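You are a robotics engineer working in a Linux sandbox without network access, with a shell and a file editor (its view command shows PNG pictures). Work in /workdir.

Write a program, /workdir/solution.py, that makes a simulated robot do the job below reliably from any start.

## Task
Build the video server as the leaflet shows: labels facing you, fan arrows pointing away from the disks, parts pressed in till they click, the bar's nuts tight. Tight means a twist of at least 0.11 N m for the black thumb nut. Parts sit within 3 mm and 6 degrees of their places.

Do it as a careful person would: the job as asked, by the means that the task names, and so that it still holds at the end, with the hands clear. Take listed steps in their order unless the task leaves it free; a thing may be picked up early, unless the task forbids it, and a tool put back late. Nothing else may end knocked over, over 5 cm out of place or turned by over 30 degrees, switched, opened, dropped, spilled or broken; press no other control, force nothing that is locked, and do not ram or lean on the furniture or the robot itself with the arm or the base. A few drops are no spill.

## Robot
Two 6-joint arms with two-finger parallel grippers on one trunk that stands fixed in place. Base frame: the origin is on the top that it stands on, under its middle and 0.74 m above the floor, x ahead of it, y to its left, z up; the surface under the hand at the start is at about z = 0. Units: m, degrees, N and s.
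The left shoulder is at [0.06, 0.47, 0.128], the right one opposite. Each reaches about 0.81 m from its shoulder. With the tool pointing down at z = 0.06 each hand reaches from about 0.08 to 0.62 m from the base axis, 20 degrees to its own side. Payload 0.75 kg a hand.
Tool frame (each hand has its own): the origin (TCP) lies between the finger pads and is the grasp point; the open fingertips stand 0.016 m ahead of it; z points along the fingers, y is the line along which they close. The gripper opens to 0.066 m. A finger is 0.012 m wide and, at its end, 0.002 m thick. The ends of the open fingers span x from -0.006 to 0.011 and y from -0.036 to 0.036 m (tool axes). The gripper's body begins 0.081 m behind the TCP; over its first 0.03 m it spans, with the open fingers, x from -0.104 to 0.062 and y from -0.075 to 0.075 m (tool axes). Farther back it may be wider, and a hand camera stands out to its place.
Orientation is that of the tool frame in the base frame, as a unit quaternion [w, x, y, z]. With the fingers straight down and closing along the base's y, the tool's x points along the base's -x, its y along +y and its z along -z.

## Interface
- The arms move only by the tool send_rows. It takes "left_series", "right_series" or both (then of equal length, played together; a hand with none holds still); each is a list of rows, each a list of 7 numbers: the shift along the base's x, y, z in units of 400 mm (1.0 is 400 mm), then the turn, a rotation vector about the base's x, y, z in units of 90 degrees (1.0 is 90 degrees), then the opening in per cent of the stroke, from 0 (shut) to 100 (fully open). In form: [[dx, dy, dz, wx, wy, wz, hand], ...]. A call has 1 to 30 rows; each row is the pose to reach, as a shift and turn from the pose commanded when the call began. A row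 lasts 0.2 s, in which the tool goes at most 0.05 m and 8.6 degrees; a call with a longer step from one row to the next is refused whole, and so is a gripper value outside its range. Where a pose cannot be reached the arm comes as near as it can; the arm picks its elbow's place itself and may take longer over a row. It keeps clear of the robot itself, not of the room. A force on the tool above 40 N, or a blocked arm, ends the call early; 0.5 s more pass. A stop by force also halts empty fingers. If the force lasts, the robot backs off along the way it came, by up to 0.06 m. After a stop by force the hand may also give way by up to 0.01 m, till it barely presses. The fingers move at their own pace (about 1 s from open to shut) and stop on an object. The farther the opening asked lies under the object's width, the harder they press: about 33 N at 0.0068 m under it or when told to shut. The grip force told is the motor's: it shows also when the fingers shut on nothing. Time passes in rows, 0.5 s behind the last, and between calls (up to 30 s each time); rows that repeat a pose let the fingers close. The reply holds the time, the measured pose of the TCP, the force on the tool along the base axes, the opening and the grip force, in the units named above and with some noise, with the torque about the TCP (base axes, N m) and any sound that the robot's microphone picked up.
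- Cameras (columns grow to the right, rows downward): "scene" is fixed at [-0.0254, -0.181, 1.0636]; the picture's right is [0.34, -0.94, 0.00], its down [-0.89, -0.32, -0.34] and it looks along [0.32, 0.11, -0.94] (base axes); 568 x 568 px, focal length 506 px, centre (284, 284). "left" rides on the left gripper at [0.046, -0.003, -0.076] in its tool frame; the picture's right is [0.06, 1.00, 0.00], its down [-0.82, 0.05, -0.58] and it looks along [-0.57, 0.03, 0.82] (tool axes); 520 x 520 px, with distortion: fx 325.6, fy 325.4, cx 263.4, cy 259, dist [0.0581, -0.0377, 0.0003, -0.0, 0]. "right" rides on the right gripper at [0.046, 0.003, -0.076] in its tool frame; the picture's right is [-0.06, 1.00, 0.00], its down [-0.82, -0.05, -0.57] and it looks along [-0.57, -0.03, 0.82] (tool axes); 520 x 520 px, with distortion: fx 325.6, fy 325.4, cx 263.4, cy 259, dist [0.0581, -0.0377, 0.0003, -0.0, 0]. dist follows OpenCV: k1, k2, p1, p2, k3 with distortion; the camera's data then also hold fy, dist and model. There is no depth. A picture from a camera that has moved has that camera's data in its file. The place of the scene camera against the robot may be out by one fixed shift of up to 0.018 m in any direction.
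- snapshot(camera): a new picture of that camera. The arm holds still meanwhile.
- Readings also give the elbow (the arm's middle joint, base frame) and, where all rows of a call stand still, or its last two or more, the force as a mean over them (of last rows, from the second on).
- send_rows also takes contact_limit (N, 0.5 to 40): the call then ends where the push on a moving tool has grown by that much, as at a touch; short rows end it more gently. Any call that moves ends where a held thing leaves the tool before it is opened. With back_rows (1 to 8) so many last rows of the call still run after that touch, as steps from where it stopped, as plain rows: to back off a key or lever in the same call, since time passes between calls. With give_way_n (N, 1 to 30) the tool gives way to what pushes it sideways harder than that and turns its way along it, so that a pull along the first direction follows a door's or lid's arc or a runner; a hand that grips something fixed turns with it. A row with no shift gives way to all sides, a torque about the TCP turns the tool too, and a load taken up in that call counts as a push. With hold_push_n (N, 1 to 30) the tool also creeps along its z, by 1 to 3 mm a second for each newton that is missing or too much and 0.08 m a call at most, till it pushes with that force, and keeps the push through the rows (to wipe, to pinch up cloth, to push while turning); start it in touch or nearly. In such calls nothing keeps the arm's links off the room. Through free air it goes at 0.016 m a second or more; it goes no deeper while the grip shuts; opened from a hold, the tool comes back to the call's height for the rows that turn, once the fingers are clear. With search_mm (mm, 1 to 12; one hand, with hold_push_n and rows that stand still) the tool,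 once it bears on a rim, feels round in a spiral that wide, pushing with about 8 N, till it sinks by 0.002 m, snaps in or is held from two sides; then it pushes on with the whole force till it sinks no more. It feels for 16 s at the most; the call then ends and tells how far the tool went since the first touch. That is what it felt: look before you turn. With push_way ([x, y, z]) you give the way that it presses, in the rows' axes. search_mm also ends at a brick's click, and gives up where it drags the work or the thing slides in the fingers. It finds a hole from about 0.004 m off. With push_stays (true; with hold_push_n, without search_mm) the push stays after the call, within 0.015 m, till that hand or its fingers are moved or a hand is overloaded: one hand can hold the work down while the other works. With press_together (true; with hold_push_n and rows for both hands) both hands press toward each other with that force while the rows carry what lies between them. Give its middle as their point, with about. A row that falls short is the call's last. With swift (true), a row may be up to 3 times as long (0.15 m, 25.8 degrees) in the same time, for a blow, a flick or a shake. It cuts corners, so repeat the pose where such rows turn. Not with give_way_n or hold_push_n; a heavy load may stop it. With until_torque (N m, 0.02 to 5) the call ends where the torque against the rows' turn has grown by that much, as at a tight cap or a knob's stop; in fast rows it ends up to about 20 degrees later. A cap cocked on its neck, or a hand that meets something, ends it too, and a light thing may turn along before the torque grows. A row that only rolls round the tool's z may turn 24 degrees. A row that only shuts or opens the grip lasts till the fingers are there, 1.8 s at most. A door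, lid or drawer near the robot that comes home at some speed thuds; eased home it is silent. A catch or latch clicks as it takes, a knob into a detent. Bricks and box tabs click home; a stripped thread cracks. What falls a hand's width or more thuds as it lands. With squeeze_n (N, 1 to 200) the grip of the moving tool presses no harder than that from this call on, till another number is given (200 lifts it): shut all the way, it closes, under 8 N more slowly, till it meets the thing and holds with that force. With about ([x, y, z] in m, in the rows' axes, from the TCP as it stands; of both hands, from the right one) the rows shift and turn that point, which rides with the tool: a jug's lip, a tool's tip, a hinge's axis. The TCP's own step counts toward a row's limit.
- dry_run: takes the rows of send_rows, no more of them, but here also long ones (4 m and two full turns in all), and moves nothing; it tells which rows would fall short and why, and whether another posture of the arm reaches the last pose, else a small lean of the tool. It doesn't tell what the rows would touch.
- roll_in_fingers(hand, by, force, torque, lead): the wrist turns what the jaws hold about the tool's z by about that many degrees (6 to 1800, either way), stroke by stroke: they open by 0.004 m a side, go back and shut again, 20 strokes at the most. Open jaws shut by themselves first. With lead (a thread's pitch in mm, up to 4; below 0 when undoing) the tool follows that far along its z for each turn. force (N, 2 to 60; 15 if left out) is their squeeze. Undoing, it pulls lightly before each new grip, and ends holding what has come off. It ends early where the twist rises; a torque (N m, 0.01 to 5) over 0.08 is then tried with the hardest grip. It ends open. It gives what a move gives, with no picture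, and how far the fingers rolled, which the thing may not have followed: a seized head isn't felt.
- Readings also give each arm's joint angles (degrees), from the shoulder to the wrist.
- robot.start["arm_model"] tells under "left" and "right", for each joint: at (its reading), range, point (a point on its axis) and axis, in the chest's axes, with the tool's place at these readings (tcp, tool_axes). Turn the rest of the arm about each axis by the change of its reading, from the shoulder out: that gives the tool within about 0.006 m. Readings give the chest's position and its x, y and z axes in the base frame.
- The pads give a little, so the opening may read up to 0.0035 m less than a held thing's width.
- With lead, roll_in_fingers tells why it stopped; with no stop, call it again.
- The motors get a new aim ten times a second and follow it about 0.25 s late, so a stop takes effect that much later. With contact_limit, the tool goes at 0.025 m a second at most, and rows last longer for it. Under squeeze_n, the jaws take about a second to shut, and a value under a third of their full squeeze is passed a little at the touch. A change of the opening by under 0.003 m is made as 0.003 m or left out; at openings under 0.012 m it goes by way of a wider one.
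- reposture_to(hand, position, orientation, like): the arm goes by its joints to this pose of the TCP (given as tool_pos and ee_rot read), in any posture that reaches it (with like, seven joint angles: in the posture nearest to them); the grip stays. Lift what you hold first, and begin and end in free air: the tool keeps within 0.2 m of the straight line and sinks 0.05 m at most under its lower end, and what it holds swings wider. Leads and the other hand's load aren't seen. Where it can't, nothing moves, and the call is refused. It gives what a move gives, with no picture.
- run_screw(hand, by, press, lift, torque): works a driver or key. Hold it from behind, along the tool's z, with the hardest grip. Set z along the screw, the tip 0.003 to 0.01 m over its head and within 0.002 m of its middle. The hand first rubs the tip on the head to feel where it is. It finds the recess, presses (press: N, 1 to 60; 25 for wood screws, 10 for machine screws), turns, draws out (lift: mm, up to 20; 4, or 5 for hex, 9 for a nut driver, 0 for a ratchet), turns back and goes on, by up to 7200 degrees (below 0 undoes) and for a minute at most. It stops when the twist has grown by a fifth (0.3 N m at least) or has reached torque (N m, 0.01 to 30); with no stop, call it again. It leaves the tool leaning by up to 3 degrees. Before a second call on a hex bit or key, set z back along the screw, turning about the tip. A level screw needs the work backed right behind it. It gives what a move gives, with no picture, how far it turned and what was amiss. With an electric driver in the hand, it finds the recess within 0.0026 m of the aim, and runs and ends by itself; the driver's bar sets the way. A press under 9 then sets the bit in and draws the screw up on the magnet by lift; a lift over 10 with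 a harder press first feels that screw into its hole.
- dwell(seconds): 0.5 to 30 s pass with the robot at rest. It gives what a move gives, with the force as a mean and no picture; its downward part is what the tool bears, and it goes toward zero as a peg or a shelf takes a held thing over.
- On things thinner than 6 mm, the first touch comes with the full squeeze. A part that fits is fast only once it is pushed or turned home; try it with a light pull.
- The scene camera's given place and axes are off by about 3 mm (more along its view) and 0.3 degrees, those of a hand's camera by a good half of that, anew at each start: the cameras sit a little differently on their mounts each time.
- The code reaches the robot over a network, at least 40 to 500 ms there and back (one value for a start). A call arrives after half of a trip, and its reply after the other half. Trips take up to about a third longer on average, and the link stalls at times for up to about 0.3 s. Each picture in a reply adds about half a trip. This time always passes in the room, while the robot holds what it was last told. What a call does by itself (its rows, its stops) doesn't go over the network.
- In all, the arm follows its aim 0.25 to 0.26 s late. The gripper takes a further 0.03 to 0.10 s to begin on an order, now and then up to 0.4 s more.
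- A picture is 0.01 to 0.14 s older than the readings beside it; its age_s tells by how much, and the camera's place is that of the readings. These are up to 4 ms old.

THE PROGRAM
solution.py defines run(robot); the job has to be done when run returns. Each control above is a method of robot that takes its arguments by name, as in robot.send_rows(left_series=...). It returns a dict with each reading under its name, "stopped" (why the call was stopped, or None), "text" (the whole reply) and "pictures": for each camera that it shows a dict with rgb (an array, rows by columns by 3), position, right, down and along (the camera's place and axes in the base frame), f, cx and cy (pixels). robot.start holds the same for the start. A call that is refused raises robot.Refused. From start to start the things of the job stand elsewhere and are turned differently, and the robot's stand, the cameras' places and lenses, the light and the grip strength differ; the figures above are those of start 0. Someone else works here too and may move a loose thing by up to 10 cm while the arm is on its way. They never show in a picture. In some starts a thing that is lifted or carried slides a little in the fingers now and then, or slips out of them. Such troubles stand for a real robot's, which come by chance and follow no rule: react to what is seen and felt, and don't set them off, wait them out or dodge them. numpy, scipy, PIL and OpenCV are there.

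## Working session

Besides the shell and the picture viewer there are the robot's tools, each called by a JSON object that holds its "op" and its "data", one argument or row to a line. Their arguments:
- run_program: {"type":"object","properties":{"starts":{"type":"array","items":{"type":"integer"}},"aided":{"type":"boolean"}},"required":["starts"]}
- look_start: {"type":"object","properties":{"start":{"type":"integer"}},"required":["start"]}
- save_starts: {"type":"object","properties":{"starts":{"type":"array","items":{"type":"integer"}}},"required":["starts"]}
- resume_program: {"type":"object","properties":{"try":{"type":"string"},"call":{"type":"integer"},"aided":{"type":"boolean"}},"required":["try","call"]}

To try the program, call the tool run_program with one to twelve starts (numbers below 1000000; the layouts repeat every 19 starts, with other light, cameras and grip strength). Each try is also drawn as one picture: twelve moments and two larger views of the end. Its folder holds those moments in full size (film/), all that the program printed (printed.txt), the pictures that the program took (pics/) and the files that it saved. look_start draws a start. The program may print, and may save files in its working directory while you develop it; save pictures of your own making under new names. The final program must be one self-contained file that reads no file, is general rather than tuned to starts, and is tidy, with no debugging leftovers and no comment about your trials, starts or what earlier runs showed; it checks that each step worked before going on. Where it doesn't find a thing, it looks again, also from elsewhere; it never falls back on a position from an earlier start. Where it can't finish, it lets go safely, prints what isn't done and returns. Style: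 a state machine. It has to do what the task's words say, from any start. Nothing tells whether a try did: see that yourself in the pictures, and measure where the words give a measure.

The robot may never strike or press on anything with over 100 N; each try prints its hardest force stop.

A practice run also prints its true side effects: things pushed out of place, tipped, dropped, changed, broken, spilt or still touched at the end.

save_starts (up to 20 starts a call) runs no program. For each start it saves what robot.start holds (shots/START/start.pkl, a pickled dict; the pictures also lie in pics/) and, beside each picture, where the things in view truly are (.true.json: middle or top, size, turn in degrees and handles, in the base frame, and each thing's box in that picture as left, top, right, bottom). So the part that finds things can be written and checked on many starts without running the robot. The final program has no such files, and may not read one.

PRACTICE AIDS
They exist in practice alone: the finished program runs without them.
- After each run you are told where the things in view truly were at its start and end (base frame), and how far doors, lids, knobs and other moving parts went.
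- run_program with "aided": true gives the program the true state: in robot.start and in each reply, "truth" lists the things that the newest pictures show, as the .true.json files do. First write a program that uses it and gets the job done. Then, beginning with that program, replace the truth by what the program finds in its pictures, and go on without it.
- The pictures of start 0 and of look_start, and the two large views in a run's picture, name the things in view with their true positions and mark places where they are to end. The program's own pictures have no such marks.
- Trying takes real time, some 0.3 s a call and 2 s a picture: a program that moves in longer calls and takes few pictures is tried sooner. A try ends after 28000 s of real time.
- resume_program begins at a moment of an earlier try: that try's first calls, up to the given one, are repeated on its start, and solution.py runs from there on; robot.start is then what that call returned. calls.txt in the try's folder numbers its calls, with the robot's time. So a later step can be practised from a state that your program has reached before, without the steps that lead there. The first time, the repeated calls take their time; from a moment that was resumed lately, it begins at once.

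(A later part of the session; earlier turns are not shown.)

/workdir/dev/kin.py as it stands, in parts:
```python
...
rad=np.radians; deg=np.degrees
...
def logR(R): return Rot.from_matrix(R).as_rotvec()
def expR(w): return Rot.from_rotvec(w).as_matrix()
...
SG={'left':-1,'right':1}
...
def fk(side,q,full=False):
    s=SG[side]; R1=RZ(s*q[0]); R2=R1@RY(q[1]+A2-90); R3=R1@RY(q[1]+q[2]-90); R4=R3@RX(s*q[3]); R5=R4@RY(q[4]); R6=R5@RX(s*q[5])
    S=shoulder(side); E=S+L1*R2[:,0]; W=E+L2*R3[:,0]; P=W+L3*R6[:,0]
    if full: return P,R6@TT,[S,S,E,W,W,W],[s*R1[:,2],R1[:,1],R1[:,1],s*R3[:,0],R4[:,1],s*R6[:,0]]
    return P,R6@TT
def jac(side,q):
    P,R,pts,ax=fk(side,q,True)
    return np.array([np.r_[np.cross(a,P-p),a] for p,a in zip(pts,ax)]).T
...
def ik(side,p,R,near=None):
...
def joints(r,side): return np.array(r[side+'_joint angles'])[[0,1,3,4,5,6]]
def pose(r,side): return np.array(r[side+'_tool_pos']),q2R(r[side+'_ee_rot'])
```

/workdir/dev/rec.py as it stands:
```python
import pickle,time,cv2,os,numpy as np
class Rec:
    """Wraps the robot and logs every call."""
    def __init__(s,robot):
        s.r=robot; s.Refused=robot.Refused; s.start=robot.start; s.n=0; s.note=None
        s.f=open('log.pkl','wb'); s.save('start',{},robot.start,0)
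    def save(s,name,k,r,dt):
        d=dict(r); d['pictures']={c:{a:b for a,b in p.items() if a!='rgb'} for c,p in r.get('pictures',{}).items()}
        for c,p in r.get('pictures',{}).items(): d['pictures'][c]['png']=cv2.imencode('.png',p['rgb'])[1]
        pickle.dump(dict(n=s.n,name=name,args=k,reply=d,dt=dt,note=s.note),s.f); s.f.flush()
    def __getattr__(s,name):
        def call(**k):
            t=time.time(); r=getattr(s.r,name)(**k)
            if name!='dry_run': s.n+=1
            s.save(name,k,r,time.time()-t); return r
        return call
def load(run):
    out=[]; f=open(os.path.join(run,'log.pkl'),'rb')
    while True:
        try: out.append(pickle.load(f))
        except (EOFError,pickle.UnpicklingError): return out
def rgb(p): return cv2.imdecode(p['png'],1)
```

```bash
cd /workdir/dev; cat > fiterr.py <<'E'
import sys,pickle,numpy as np
from kin import *
from rec import load
from scipy.optimize import least_squares
np.set_printoptions(suppress=True,precision=2,linewidth=170)
def grav(side,q):
    P,R,pts,ax=fk(side,q,True); S,E,W=pts[0],pts[2],pts[3]
    ms=[(0.8,(S+E)/2,2),(0.9,(E+W)/2,3),(0.9,W+0.08*R[:,2],6)]
    return np.array([sum(np.cross(c-pts[j],[0,0,-9.81*m])@ax[j] for m,c,k in ms if j<k) for j in range(6)])
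for run in sys.argv[1:]:
    V,X=pickle.load(open(run+'/sfm.pkl','rb')); L=load(run); V=[v for v in V if v['inl']>45]
    for v in V:
        side=v['side']; r=v['prev']['reply']; p,R=pose(r,side); qr=joints(r,side)
        v['q']=qr; 
        v['qc']=ik(side,*v['prev']['note'][1],near=qr)
        v['tau']=grav(side,qr); v['lag']=v['qc']-qr
        ft=np.r_[r[side+'_ft_force'],r[side+'_moment']]; v['tm']=jac(side,qr).T@ft
    mount={}
    for side in SG:
        W=[v for v in V if v['side']==side]; F=[fk(side,v['q']) for v in W]
        mount[side]=(np.mean([R.T@(v['c']-p) for v,(p,R) in zip(W,F)],0),Rot.from_matrix([R.T@v['R'] for v,(p,R) in zip(W,F)]).mean().as_matrix())
    for v in V:
        m=mount[v['side']]; R=v['R']@m[1].T; v['q']=ik(v['side'],v['c']-R@m[0],R,v['q']); v['lag']=v['qc']-v['q']
    def res(x,use):
        out=[]; G=expR(rad(x[3:6])); 
        for v in V:
            side=v['side']; a=x[7:].reshape(2,-1)[int(side=='right')]
            q=v['q']+a[:6]+use[0]*a[6:12]*v['tau']+use[1]*a[12:18]*np.sign(v['lag'])+use[2]*a[24:30]*np.tanh(v['tau']/0.05)+use[3]*(a[30:36]*np.sin(rad(v['q']))+a[36:42]*np.cos(rad(v['q'])))
            p,R=fk(side,q); m=mount[side]; c=p+R@(m[0]+a[18:21]*1e-3); Rc=R@expR(rad(a[21:24]))@m[1]
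            ct=G@(v['ct']-[.35,0,0])*(1+x[6]*.01)+[.35,0,0]+x[:3]*1e-3
            out.append(np.r_[(ct-c)*1e3,deg(logR(G@v['Rt']@Rc.T))*3.5])
        return np.array(out)
    pr=np.r_[[100]*7,([5]*6+[3]*6+[1]*6+[1.5]*3+[.2]*3+[1]*6+[2]*12)*2]
    for use in [(0,0,0,0),(1,0,0,0),(1,1,0,0),(1,1,1,0),(1,1,1,1)]:
        s=least_squares(lambda x:np.r_[res(x,use).ravel(),0.4*x/pr],np.zeros(len(pr)),loss='soft_l1',f_scale=0.7,max_nfev=12)
        r=res(s.x,use); print(run,use,'mad',1.48*np.median(abs(r),0),'gauge',s.x[:7])
        if use in [(1,1,0,0),(1,1,1,1)]: print(s.x[7:].reshape(2,-1,6).transpose(1,0,2).reshape(-1,12))
    for side in SG:
        W=[v for v in V if v['side']==side]
        lag=np.array([v['lag'] for v in W]); tm=np.array([v['tm'] for v in W])
        print(side,'lag pct',np.percentile(lag,[5,25,50,75,95],axis=0),'\nk',[(round(np.polyfit(lag[:,j],tm[:,j],1)[0],3),round(np.corrcoef(lag[:,j],tm[:,j])[0,1],2)) for j in range(6)])
E
python3 fiterr.py ../runs/004_start1 >/tmp/o1 & python3 fiterr.py ../runs/004_start12 > /tmp/o2; wait; cat /tmp/o1 /tmp/o2 | sed 's/np.float64//g'
```

```text
../runs/004_start1 (0, 0, 0, 0) mad [0.32 0.29 0.24 0.32 0.21 0.13] gauge [-3.35 -2.61 -0.5  -0.43  0.67 -0.42  0.04]
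../runs/004_start1 (1, 0, 0, 0) mad [0.63 0.57 0.45 0.47 0.3  0.31] gauge [-0.32 -0.64 -0.26 -0.24  0.46 -0.34  0.39]
../runs/004_start1 (1, 1, 0, 0) mad [0.38 0.29 0.23 0.27 0.23 0.21] gauge [-2.82 -2.41  0.18 -0.4   0.6  -0.41  0.08]
[[-0.26 -0.57  0.27  1.23  0.33 -0.12  0.21 -0.08 -0.45 -1.55  1.68  3.34]
 [ 0.    0.03 -0.06  0.26  0.17  0.   -0.    0.    0.09 -0.38 -0.07  0.  ]
 [ 0.03 -0.01  0.   -0.   -0.02 -0.05 -0.05 -0.   -0.01  0.01 -0.01 -0.02]
 [-0.95 -0.5   0.65 -0.06 -0.02  0.04 -1.71  2.11  0.13 -0.11 -0.24 -0.29]
 [ 0.   -0.   -0.    0.    0.   -0.    0.    0.    0.    0.    0.    0.  ]
 [-0.    0.    0.    0.   -0.   -0.    0.    0.    0.    0.    0.    0.  ]
 [ 0.    0.    0.   -0.    0.    0.    0.    0.    0.    0.    0.    0.  ]]
../runs/004_start1 (1, 1, 1, 0) mad [0.73 0.46 0.46 0.39 0.27 0.35] gauge [-0.47 -0.7  -0.19 -0.25  0.43 -0.34  0.32]
../runs/004_start1 (1, 1, 1, 1) mad [0.31 0.29 0.19 0.24 0.22 0.22] gauge [-3.05 -2.26  0.09 -0.39  0.58 -0.41  0.03]
[[-0.51 -0.21  0.1   0.75  0.27 -0.09  0.36  0.1  -0.21 -1.15  1.41  3.45]
 [-0.    0.02 -0.09 -0.02 -0.05 -0.    0.    0.03  0.05 -0.29  0.4  -0.  ]
 [ 0.02 -0.01  0.01 -0.   -0.02 -0.05 -0.04 -0.01  0.   -0.01 -0.01  0.03]
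 [-1.13 -0.54  0.92 -0.06 -0.02  0.03 -1.59  1.94 -0.04 -0.11 -0.21 -0.33]
 [ 0.   -0.16  0.08  0.04 -0.01  0.    0.    0.07 -0.16 -0.02  0.05 -0.  ]
 [ 0.2  -0.01  0.28  0.01 -0.   -0.   -0.07 -0.37  0.18 -0.14  0.24  0.02]
 [ 0.22 -0.16  0.17  0.48  0.2  -0.   -0.06 -0.39  0.09 -0.41 -0.35 -0.  ]]
left lag pct [[-0.78 -1.13 -1.08 -1.04 -1.12 -1.66]
 [-0.49 -0.67 -0.75 -0.48 -0.67 -0.82]
 [-0.1   0.25 -0.35  0.36 -0.13 -0.42]
 [ 0.09  0.7   0.31  0.93  0.16  0.11]
 [ 0.27  1.04  0.84  1.43  0.37  0.24]] 
k [((0.676), (0.43)), ((0.033), (0.03)), ((-4.142), (-0.82)), ((-0.008), (-0.02)), ((1.709), (0.44)), ((0.019), (0.35))]
right lag pct [[-0.81 -0.99 -0.59 -1.18 -2.06 -2.99]
 [-0.47 -0.74 -0.02 -0.76 -1.29 -1.14]
 [ 0.32 -0.2   0.38  0.02 -0.71 -0.18]
 [ 0.49  0.45  0.83  1.18 -0.39  0.6 ]
 [ 0.75  1.08  1.52  3.05  0.17  1.03]] 
k [((0.127), (0.1)), ((-0.336), (-0.24)), ((-1.471), (-0.32)), ((0.011), (0.05)), ((-0.724), (-0.25)), ((0.005), (0.13))]
../runs/004_start12 (0, 0, 0, 0) mad [0.39 0.34 0.23 0.26 0.23 0.14] gauge [ 3.78 -3.49  1.83  0.27 -0.65  0.01  0.05]
../runs/004_start12 (1, 0, 0, 0) mad [0.34 0.29 0.21 0.31 0.27 0.17] gauge [ 2.88 -3.45  1.04  0.26 -0.54  0.03 -0.03]
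../runs/004_start12 (1, 1, 0, 0) mad [0.35 0.25 0.23 0.29 0.24 0.16] gauge [ 2.92 -3.42  0.85  0.27 -0.55  0.03 -0.02]
[[ 0.88  0.17 -0.03 -0.83 -1.26 -0.47 -0.65  0.07  0.45  0.33 -0.06 -1.99]
 [-0.   -0.   -0.1   0.61  0.07  0.   -0.   -0.01 -0.03 -0.01 -0.06 -0.  ]
 [-0.02  0.02  0.01  0.06  0.01  0.    0.01  0.   -0.    0.01 -0.04  0.06]
 [ 2.66  0.58 -2.28 -0.01  0.06 -0.02 -0.07 -0.09  0.35 -0.02 -0.15 -0.02]
 [-0.    0.   -0.    0.    0.    0.    0.    0.    0.    0.    0.    0.  ]
 [-0.    0.    0.   -0.    0.   -0.    0.    0.    0.    0.    0.    0.  ]
 [ 0.    0.    0.    0.   -0.   -0.    0.    0.    0.    0.    0.    0.  ]]
../runs/004_start12 (1, 1, 1, 0) mad [0.34 0.23 0.22 0.29 0.28 0.16] gauge [ 2.97 -3.43  0.81  0.27 -0.54  0.01 -0.02]
../runs/004_start12 (1, 1, 1, 1) mad [0.49 0.41 0.47 0.32 0.38 0.35] gauge [ 0.24 -0.4   0.15  0.36 -0.33  0.27 -0.2 ]
[[ 0.47 -0.23  0.09 -0.42 -0.51 -0.27 -0.2   0.1   0.08  0.27 -0.06 -1.13]
 [ 0.    0.02 -0.04  0.18 -0.05  0.   -0.    0.01 -0.01  0.03 -0.04 -0.  ]
 [-0.06  0.01 -0.02  0.14  0.02 -0.   -0.02  0.   -0.    0.01 -0.01  0.05]
 [ 0.85  0.24  0.16  0.12 -0.01  0.01 -0.15 -0.31  0.08 -0.03 -0.12 -0.78]
 [ 0.   -0.23  0.09  0.08 -0.09 -0.    0.    0.1   0.08 -0.01  0.01  0.  ]
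 [ 0.56  0.19  0.13 -0.25 -0.44  0.14 -0.29 -0.07  0.11 -0.04 -0.09 -0.07]
 [ 0.01 -0.24 -0.06 -0.36  0.01 -0.05  0.13  0.08 -0.23  0.27 -0.11 -0.03]]
left lag pct [[-0.38 -1.82 -0.97 -0.75 -2.43 -1.67]
 [-0.23 -0.9  -0.08 -0.42 -1.45 -0.58]
 [ 0.07 -0.15  0.43  0.25 -0.92 -0.08]
 [ 0.36  0.22  1.13  0.86 -0.04  0.34]
 [ 0.69  0.73  1.82  1.71  0.38  0.88]] 
k [((-0.03), (-0.02)), ((-0.378), (-0.32)), ((-1.42), (-0.47)), ((-0.083), (-0.25)), ((0.372), (0.17)), ((0.009), (0.18))]
right lag pct [[-0.74 -1.19 -0.87 -1.24 -2.08 -2.48]
 [-0.39 -0.84 -0.47 -0.7  -1.57 -0.68]
 [ 0.04 -0.12  0.26 -0.07 -0.38 -0.2 ]
 [ 0.17  0.7   0.72  0.98 -0.06  0.31]
 [ 0.49  0.88  1.48  2.81  0.26  0.71]] 
k [((0.019), (0.01)), ((-0.14), (-0.14)), ((-2.19), (-0.59)), ((-0.052), (-0.26)), ((0.437), (0.18)), ((0.013), (0.41))]
```

```bash
cd /workdir/dev; cat > views.py <<'E'
import pickle,cv2,numpy as np
from kin import *
from rec import rgb
GA={'1':[-3.35,-2.61,-0.5,-0.43,0.67,-0.42,0.04],'12':[3.78,-3.49,1.83,0.27,-0.65,0.01,0.05]}
Kc=np.array([[325.6,0,263.4],[0,325.4,259],[0,0,1]]); Dc=np.array([0.0581,-0.0377,0.0003,0,0])
def views(which=('1','12')):
    out=[]
    for k in which:
        V,X=pickle.load(open(f'/workdir/runs/004_start{k}/sfm.pkl','rb')); x=np.array(GA[k]); G=expR(rad(x[3:6])); mask={}
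        for v in V: v['rgb']=rgb(v['p'])
        for side in SG:
            g=np.array([cv2.cvtColor(v['rgb'],cv2.COLOR_RGB2GRAY) for v in V if v['side']==side])
            mask[side]=cv2.erode((np.percentile(g,85,axis=0)>62).astype(np.uint8),np.ones((9,9)))
        for v in V:
            if v['inl']<40: continue
            c=G@(v['ct']-[.35,0,0])*(1+x[6]*.01)+[.35,0,0]+x[:3]*1e-3-[0.335,-0.02,0]
            out.append(dict(c=c*1e3,R=G@v['Rt'],rgb=v['rgb'],mask=mask[v['side']],side=v['side'],run=k,n=v['n']))
    return out
def proj(v,P):
    Q=(P-v['c'])@v['R']; z=np.maximum(Q[...,2],1); x=Q[...,0]/z; y=Q[...,1]/z; r=np.minimum(x*x+y*y,2); k=1+Dc[0]*r+Dc[1]*r*r
    return np.stack([(x*k+2*Dc[2]*x*y)*Kc[0,0]+Kc[0,2],(y*k+Dc[2]*(r+2*y*y))*Kc[1,1]+Kc[1,2]],-1)
def plane(V,o,u,w,ur,wr,s,best=9,gamma=0.6,grid=10,axis=None,minc=0.2):
    """image of the plane o+a*u+b*w; a to the right, b downward"""
    a=np.linspace(*ur,int(abs(ur[1]-ur[0])*s)+1); b=np.linspace(*wr,int(abs(wr[1]-wr[0])*s)+1)
    P=(np.array(o)+a[None,:,None]*np.array(u)+b[:,None,None]*np.array(w)).astype(np.float32)
    n=np.array(axis,float); mid=P[len(b)//2,len(a)//2]; sc=[]
    for v in V:
        uv=proj(v,P[::len(b)//8,::len(a)//8]).astype(np.float32); m=cv2.remap(v['mask'],uv[...,0],uv[...,1],cv2.INTER_NEAREST).mean()
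        d=v['c']-mid; c=d@n/np.linalg.norm(d); sc.append(m*c**2/np.linalg.norm(d)*(c>minc))
    st=[]
    for i in np.argsort(sc)[::-1][:best]:
        v=V[i]; uv=proj(v,P).astype(np.float32); im=cv2.remap(v['rgb'],uv[...,0],uv[...,1],cv2.INTER_CUBIC).astype(np.float32)
        im[cv2.remap(v['mask'],uv[...,0],uv[...,1],cv2.INTER_NEAREST)==0]=np.nan; st.append(im)
    import warnings; warnings.simplefilter('ignore')
    im=np.nan_to_num(np.nanmedian(st,0)) if len(st)>1 else np.nan_to_num(st[0]); im=np.ascontiguousarray((255*(im/255)**gamma).clip(0,255).astype(np.uint8)[...,::-1])
    ov=im.copy()
    for val in range(int(min(ur)//grid+1)*grid,int(max(ur)),grid):
        x=int(round(abs(val-ur[0])*s)); cv2.line(ov,(x,0),(x,len(b)),(0,255,255),1); cv2.putText(im,str(val),(x-10,12),0,.38,(0,0,255)); cv2.putText(ov,str(val),(x-10,12),0,.38,(0,0,255))
    for val in range(int(min(wr)//grid+1)*grid,int(max(wr)),grid):
        y=int(round(abs(val-wr[0])*s)); cv2.line(ov,(0,y),(len(a),y),(0,255,255),1); cv2.putText(im,str(val),(0,y+4),0,.38,(0,0,255)); cv2.putText(ov,str(val),(0,y+4),0,.38,(0,0,255))
    return cv2.addWeighted(im,.8,ov,.2,0)
def top(V,z,xr,yr,s,**k): return plane(V,[0,0,z],[0,1,0],[1,0,0],yr[::-1],xr[::-1],s,axis=[0,0,1],**k)
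E
cat > /tmp/t.py <<'E'
import sys; sys.path.insert(0,'/workdir/dev')
from views import *
V=views(['12'])
a=top(V,20,(-110,110),(-160,40),6.5,best=13); cv2.imwrite('/workdir/v/a.png',a)
V=views(['1'])
a=top(V,8,(-140,180),(-390,390),2.2,best=25,grid=20); cv2.imwrite('/workdir/v/b.png',a)
E
python3 /tmp/t.py
```

```text
(no output)
```

View /workdir/v/a.png

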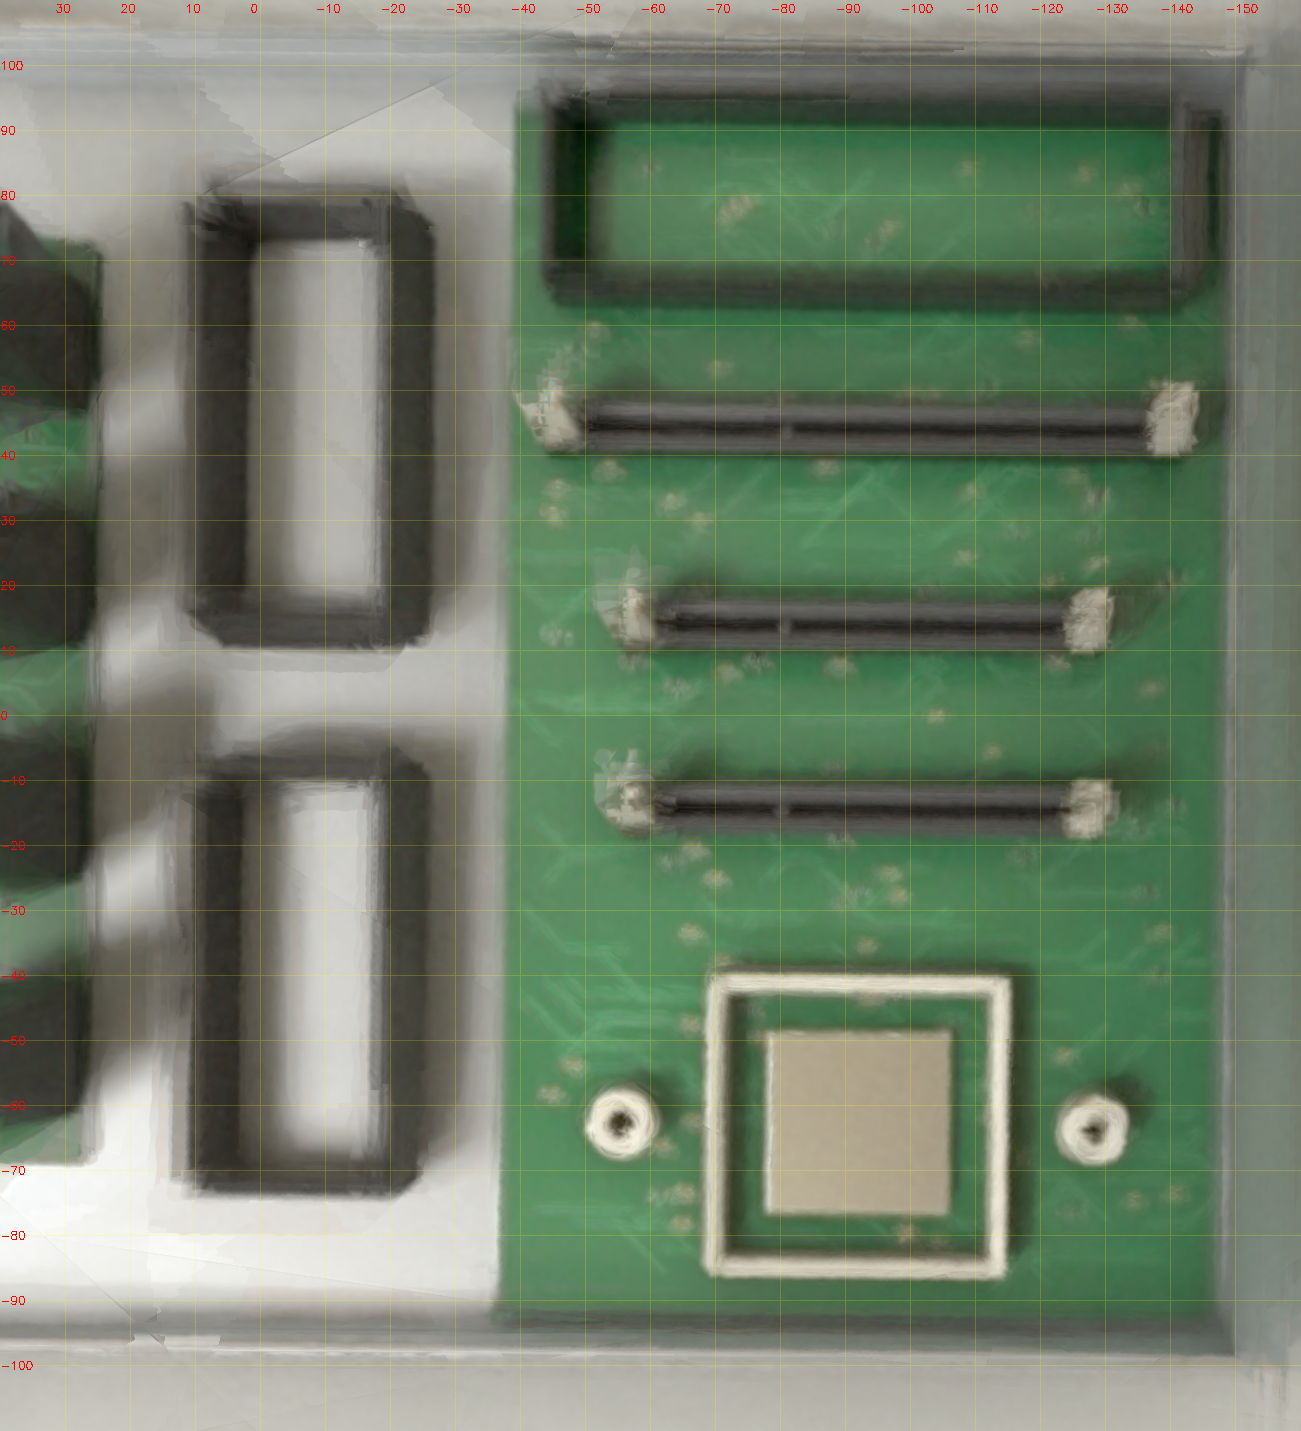

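View /workdir/v/b.png

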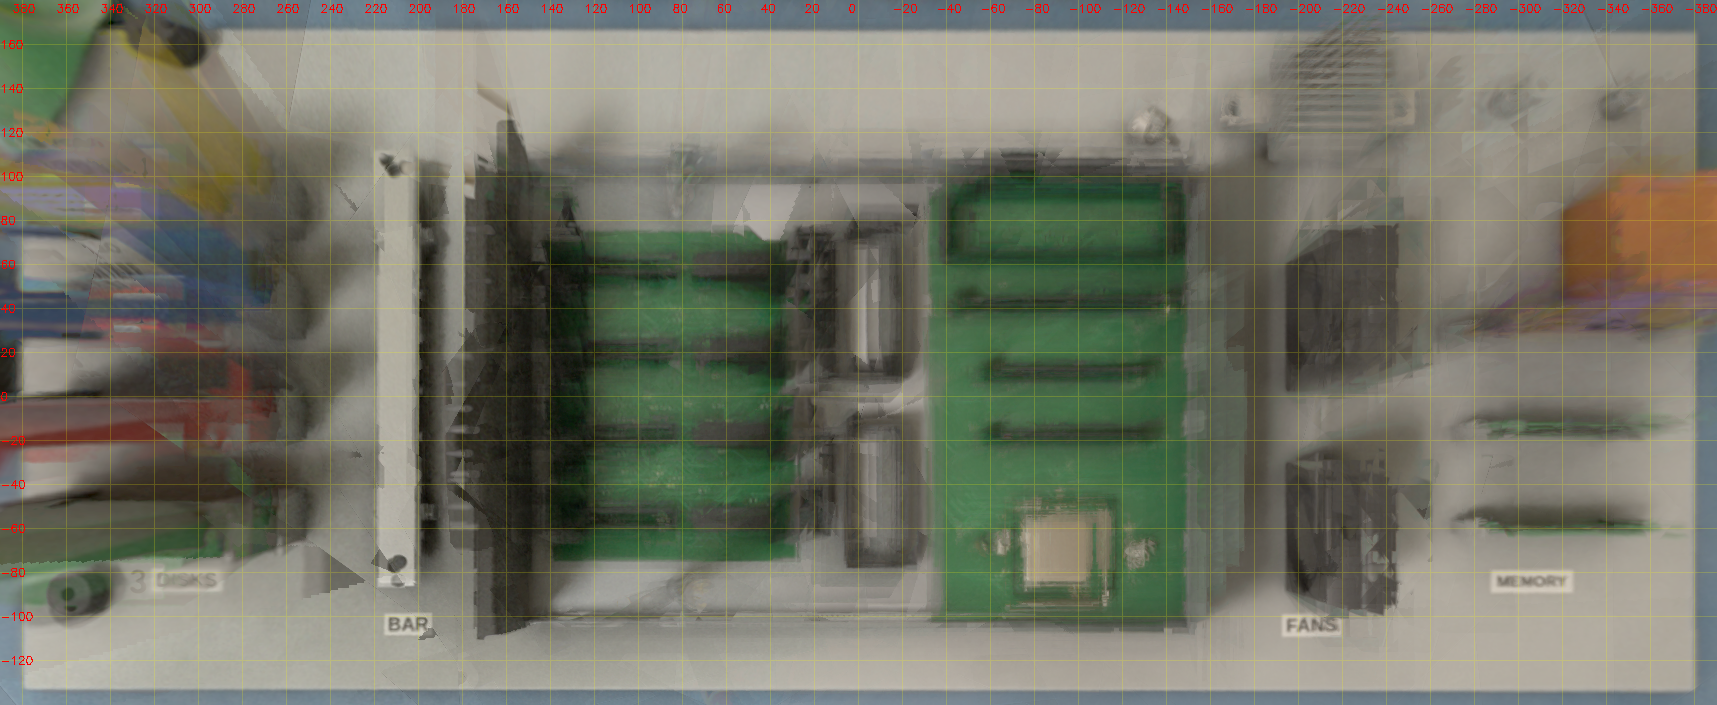

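```bash
cd /workdir/dev; cat >> views.py <<'E'
def crops(V,P,half,n=6,size=420,cols=3,gamma=0.55,draw=None,skip=0):
    """virtual upright close-ups of point P from n different directions"""
    P=np.array(P,float); c=[]
    for v in V:
        d=v['c']-P; D=np.linalg.norm(d); Q=P+half*0.7*np.array([[0,0,0],[1,0,0],[-1,0,0],[0,1,0],[0,-1,0]])
        uv=proj(v,Q).astype(np.float32)[None]
        if (d@v['R'][:,2])<0 and cv2.remap(v['mask'],uv[...,0],uv[...,1],cv2.INTER_NEAREST).mean()>0.7: c.append((v,d/D,D))
    pick=[]
    while c and len(pick)<n+skip:
        c.sort(key=lambda e:-min([np.linalg.norm(e[1]-p[1]) for p in pick]+[0.7])/e[2]**1.5); pick.append(c.pop(0))
    ims=[]
    for v,d,D in pick[skip:]:
        r=np.cross([0,0,1],d); r/=np.linalg.norm(r); dn=np.cross(r,d); a=np.linspace(-half,half,size)
        uv=proj(v,P+a[None,:,None]*r+a[:,None,None]*dn).astype(np.float32)
        im=cv2.remap(v['rgb'],uv[...,0],uv[...,1],cv2.INTER_CUBIC); im=np.ascontiguousarray((255*(im/255.)**gamma).astype(np.uint8)[...,::-1])
        if draw:
            for X,col in draw(v):
                Y=X-v['c']; Y=Y*(-D/(Y@d))[:,None]+v['c']-P
                for x,y in (np.c_[Y@r,Y@dn]/half+1)*(size-1)/2: cv2.circle(im,(int(x*8),int(y*8)),5,col,-1,cv2.LINE_AA,3)
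        cv2.putText(im,f"{v['run']}:{v['n']} az{deg(np.arctan2(d[1],d[0])):.0f} el{deg(np.arcsin(d[2])):.0f}",(2,12),0,.45,(0,0,255)); ims.append(im)
    while len(ims)%cols: ims.append(np.zeros((size,size,3),np.uint8))
    return np.vstack([np.hstack(ims[i:i+cols]) for i in range(0,len(ims),cols)])
E
cat > /tmp/t.py <<'E'
import sys; sys.path.insert(0,'/workdir/dev')
from views import *
V=views(); V12=[v for v in V if v['run']=='12']
cv2.imwrite('/workdir/v/a.png',np.vstack([crops(V,[0,80,30],90,3,520),crops(V,[0,300,40],90,3,520),crops(V12,[10,-310,25],90,3,520)]))
E
python3 /tmp/t.py
```

```text
(no output)
```

View /workdir/v/a.png

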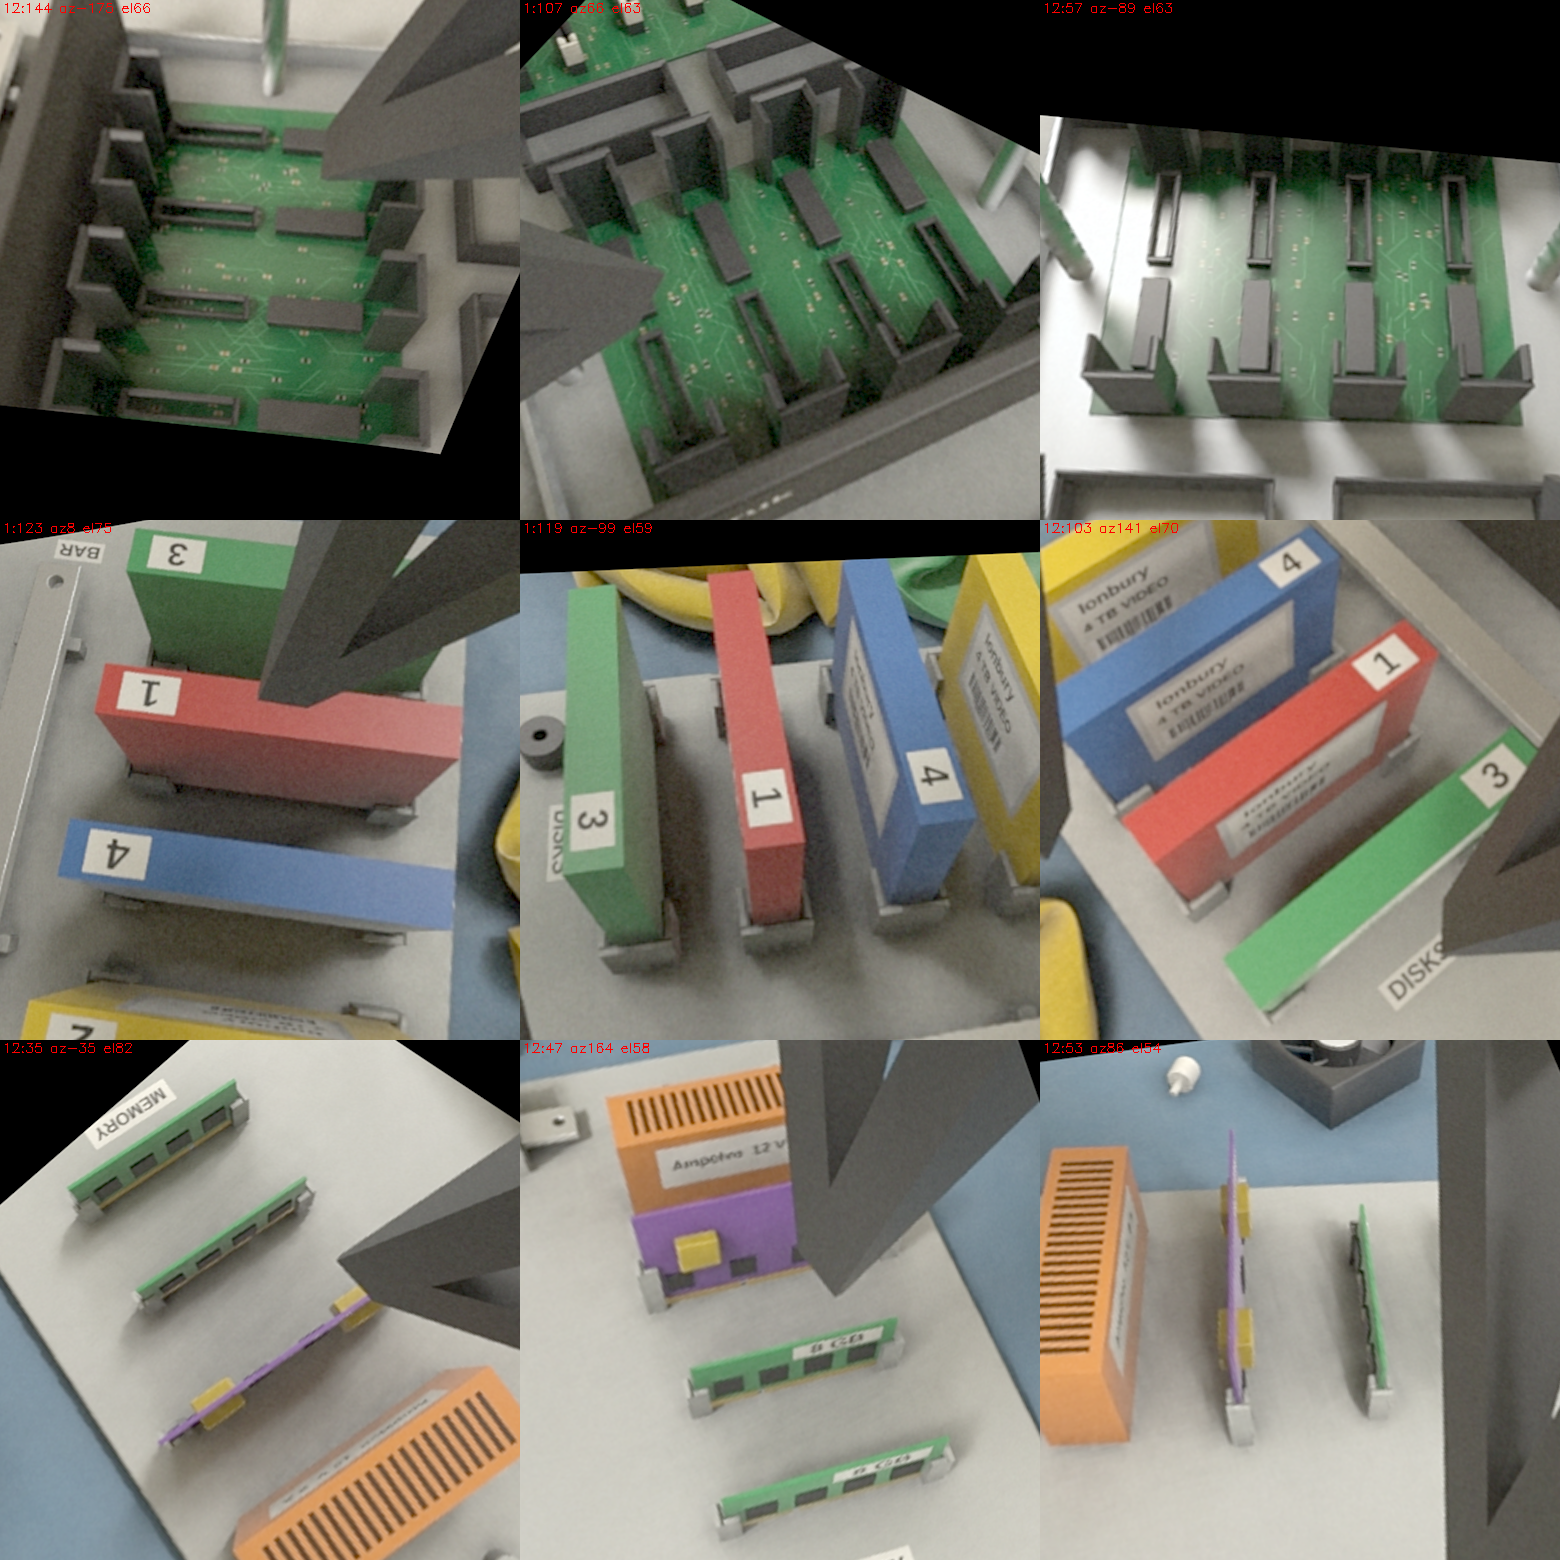

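```bash
cd /workdir/dev; cat > /tmp/t.py <<'E'
import sys; sys.path.insert(0,'/workdir/dev')
from views import *
V=views(); V12=[v for v in V if v['run']=='12']; V1=[v for v in V if v['run']=='1']
k=lambda x,y,z:[x-335,y+20,z]
cv2.imwrite('/workdir/v/a.png',np.vstack([crops(V1,k(280,-225,38),50,4,380,4),np.hstack([crops(V12,k(604,-352,13),50,2,380,2),crops(V12,k(320,-482,13),50,2,380,2)]),
 np.hstack([crops(V,k(465,-225,22),50,2,380,2),crops(V1,k(401,-384,21),60,2,380,2)]),np.hstack([crops(V1,k(456,-151,15),18,2,380,2),crops(V1,k(249,327,14),18,1,380,1),crops(V,[-85,80,100],20,1,380,1)])]))
E
python3 /tmp/t.py
```

```text
(no output)
```

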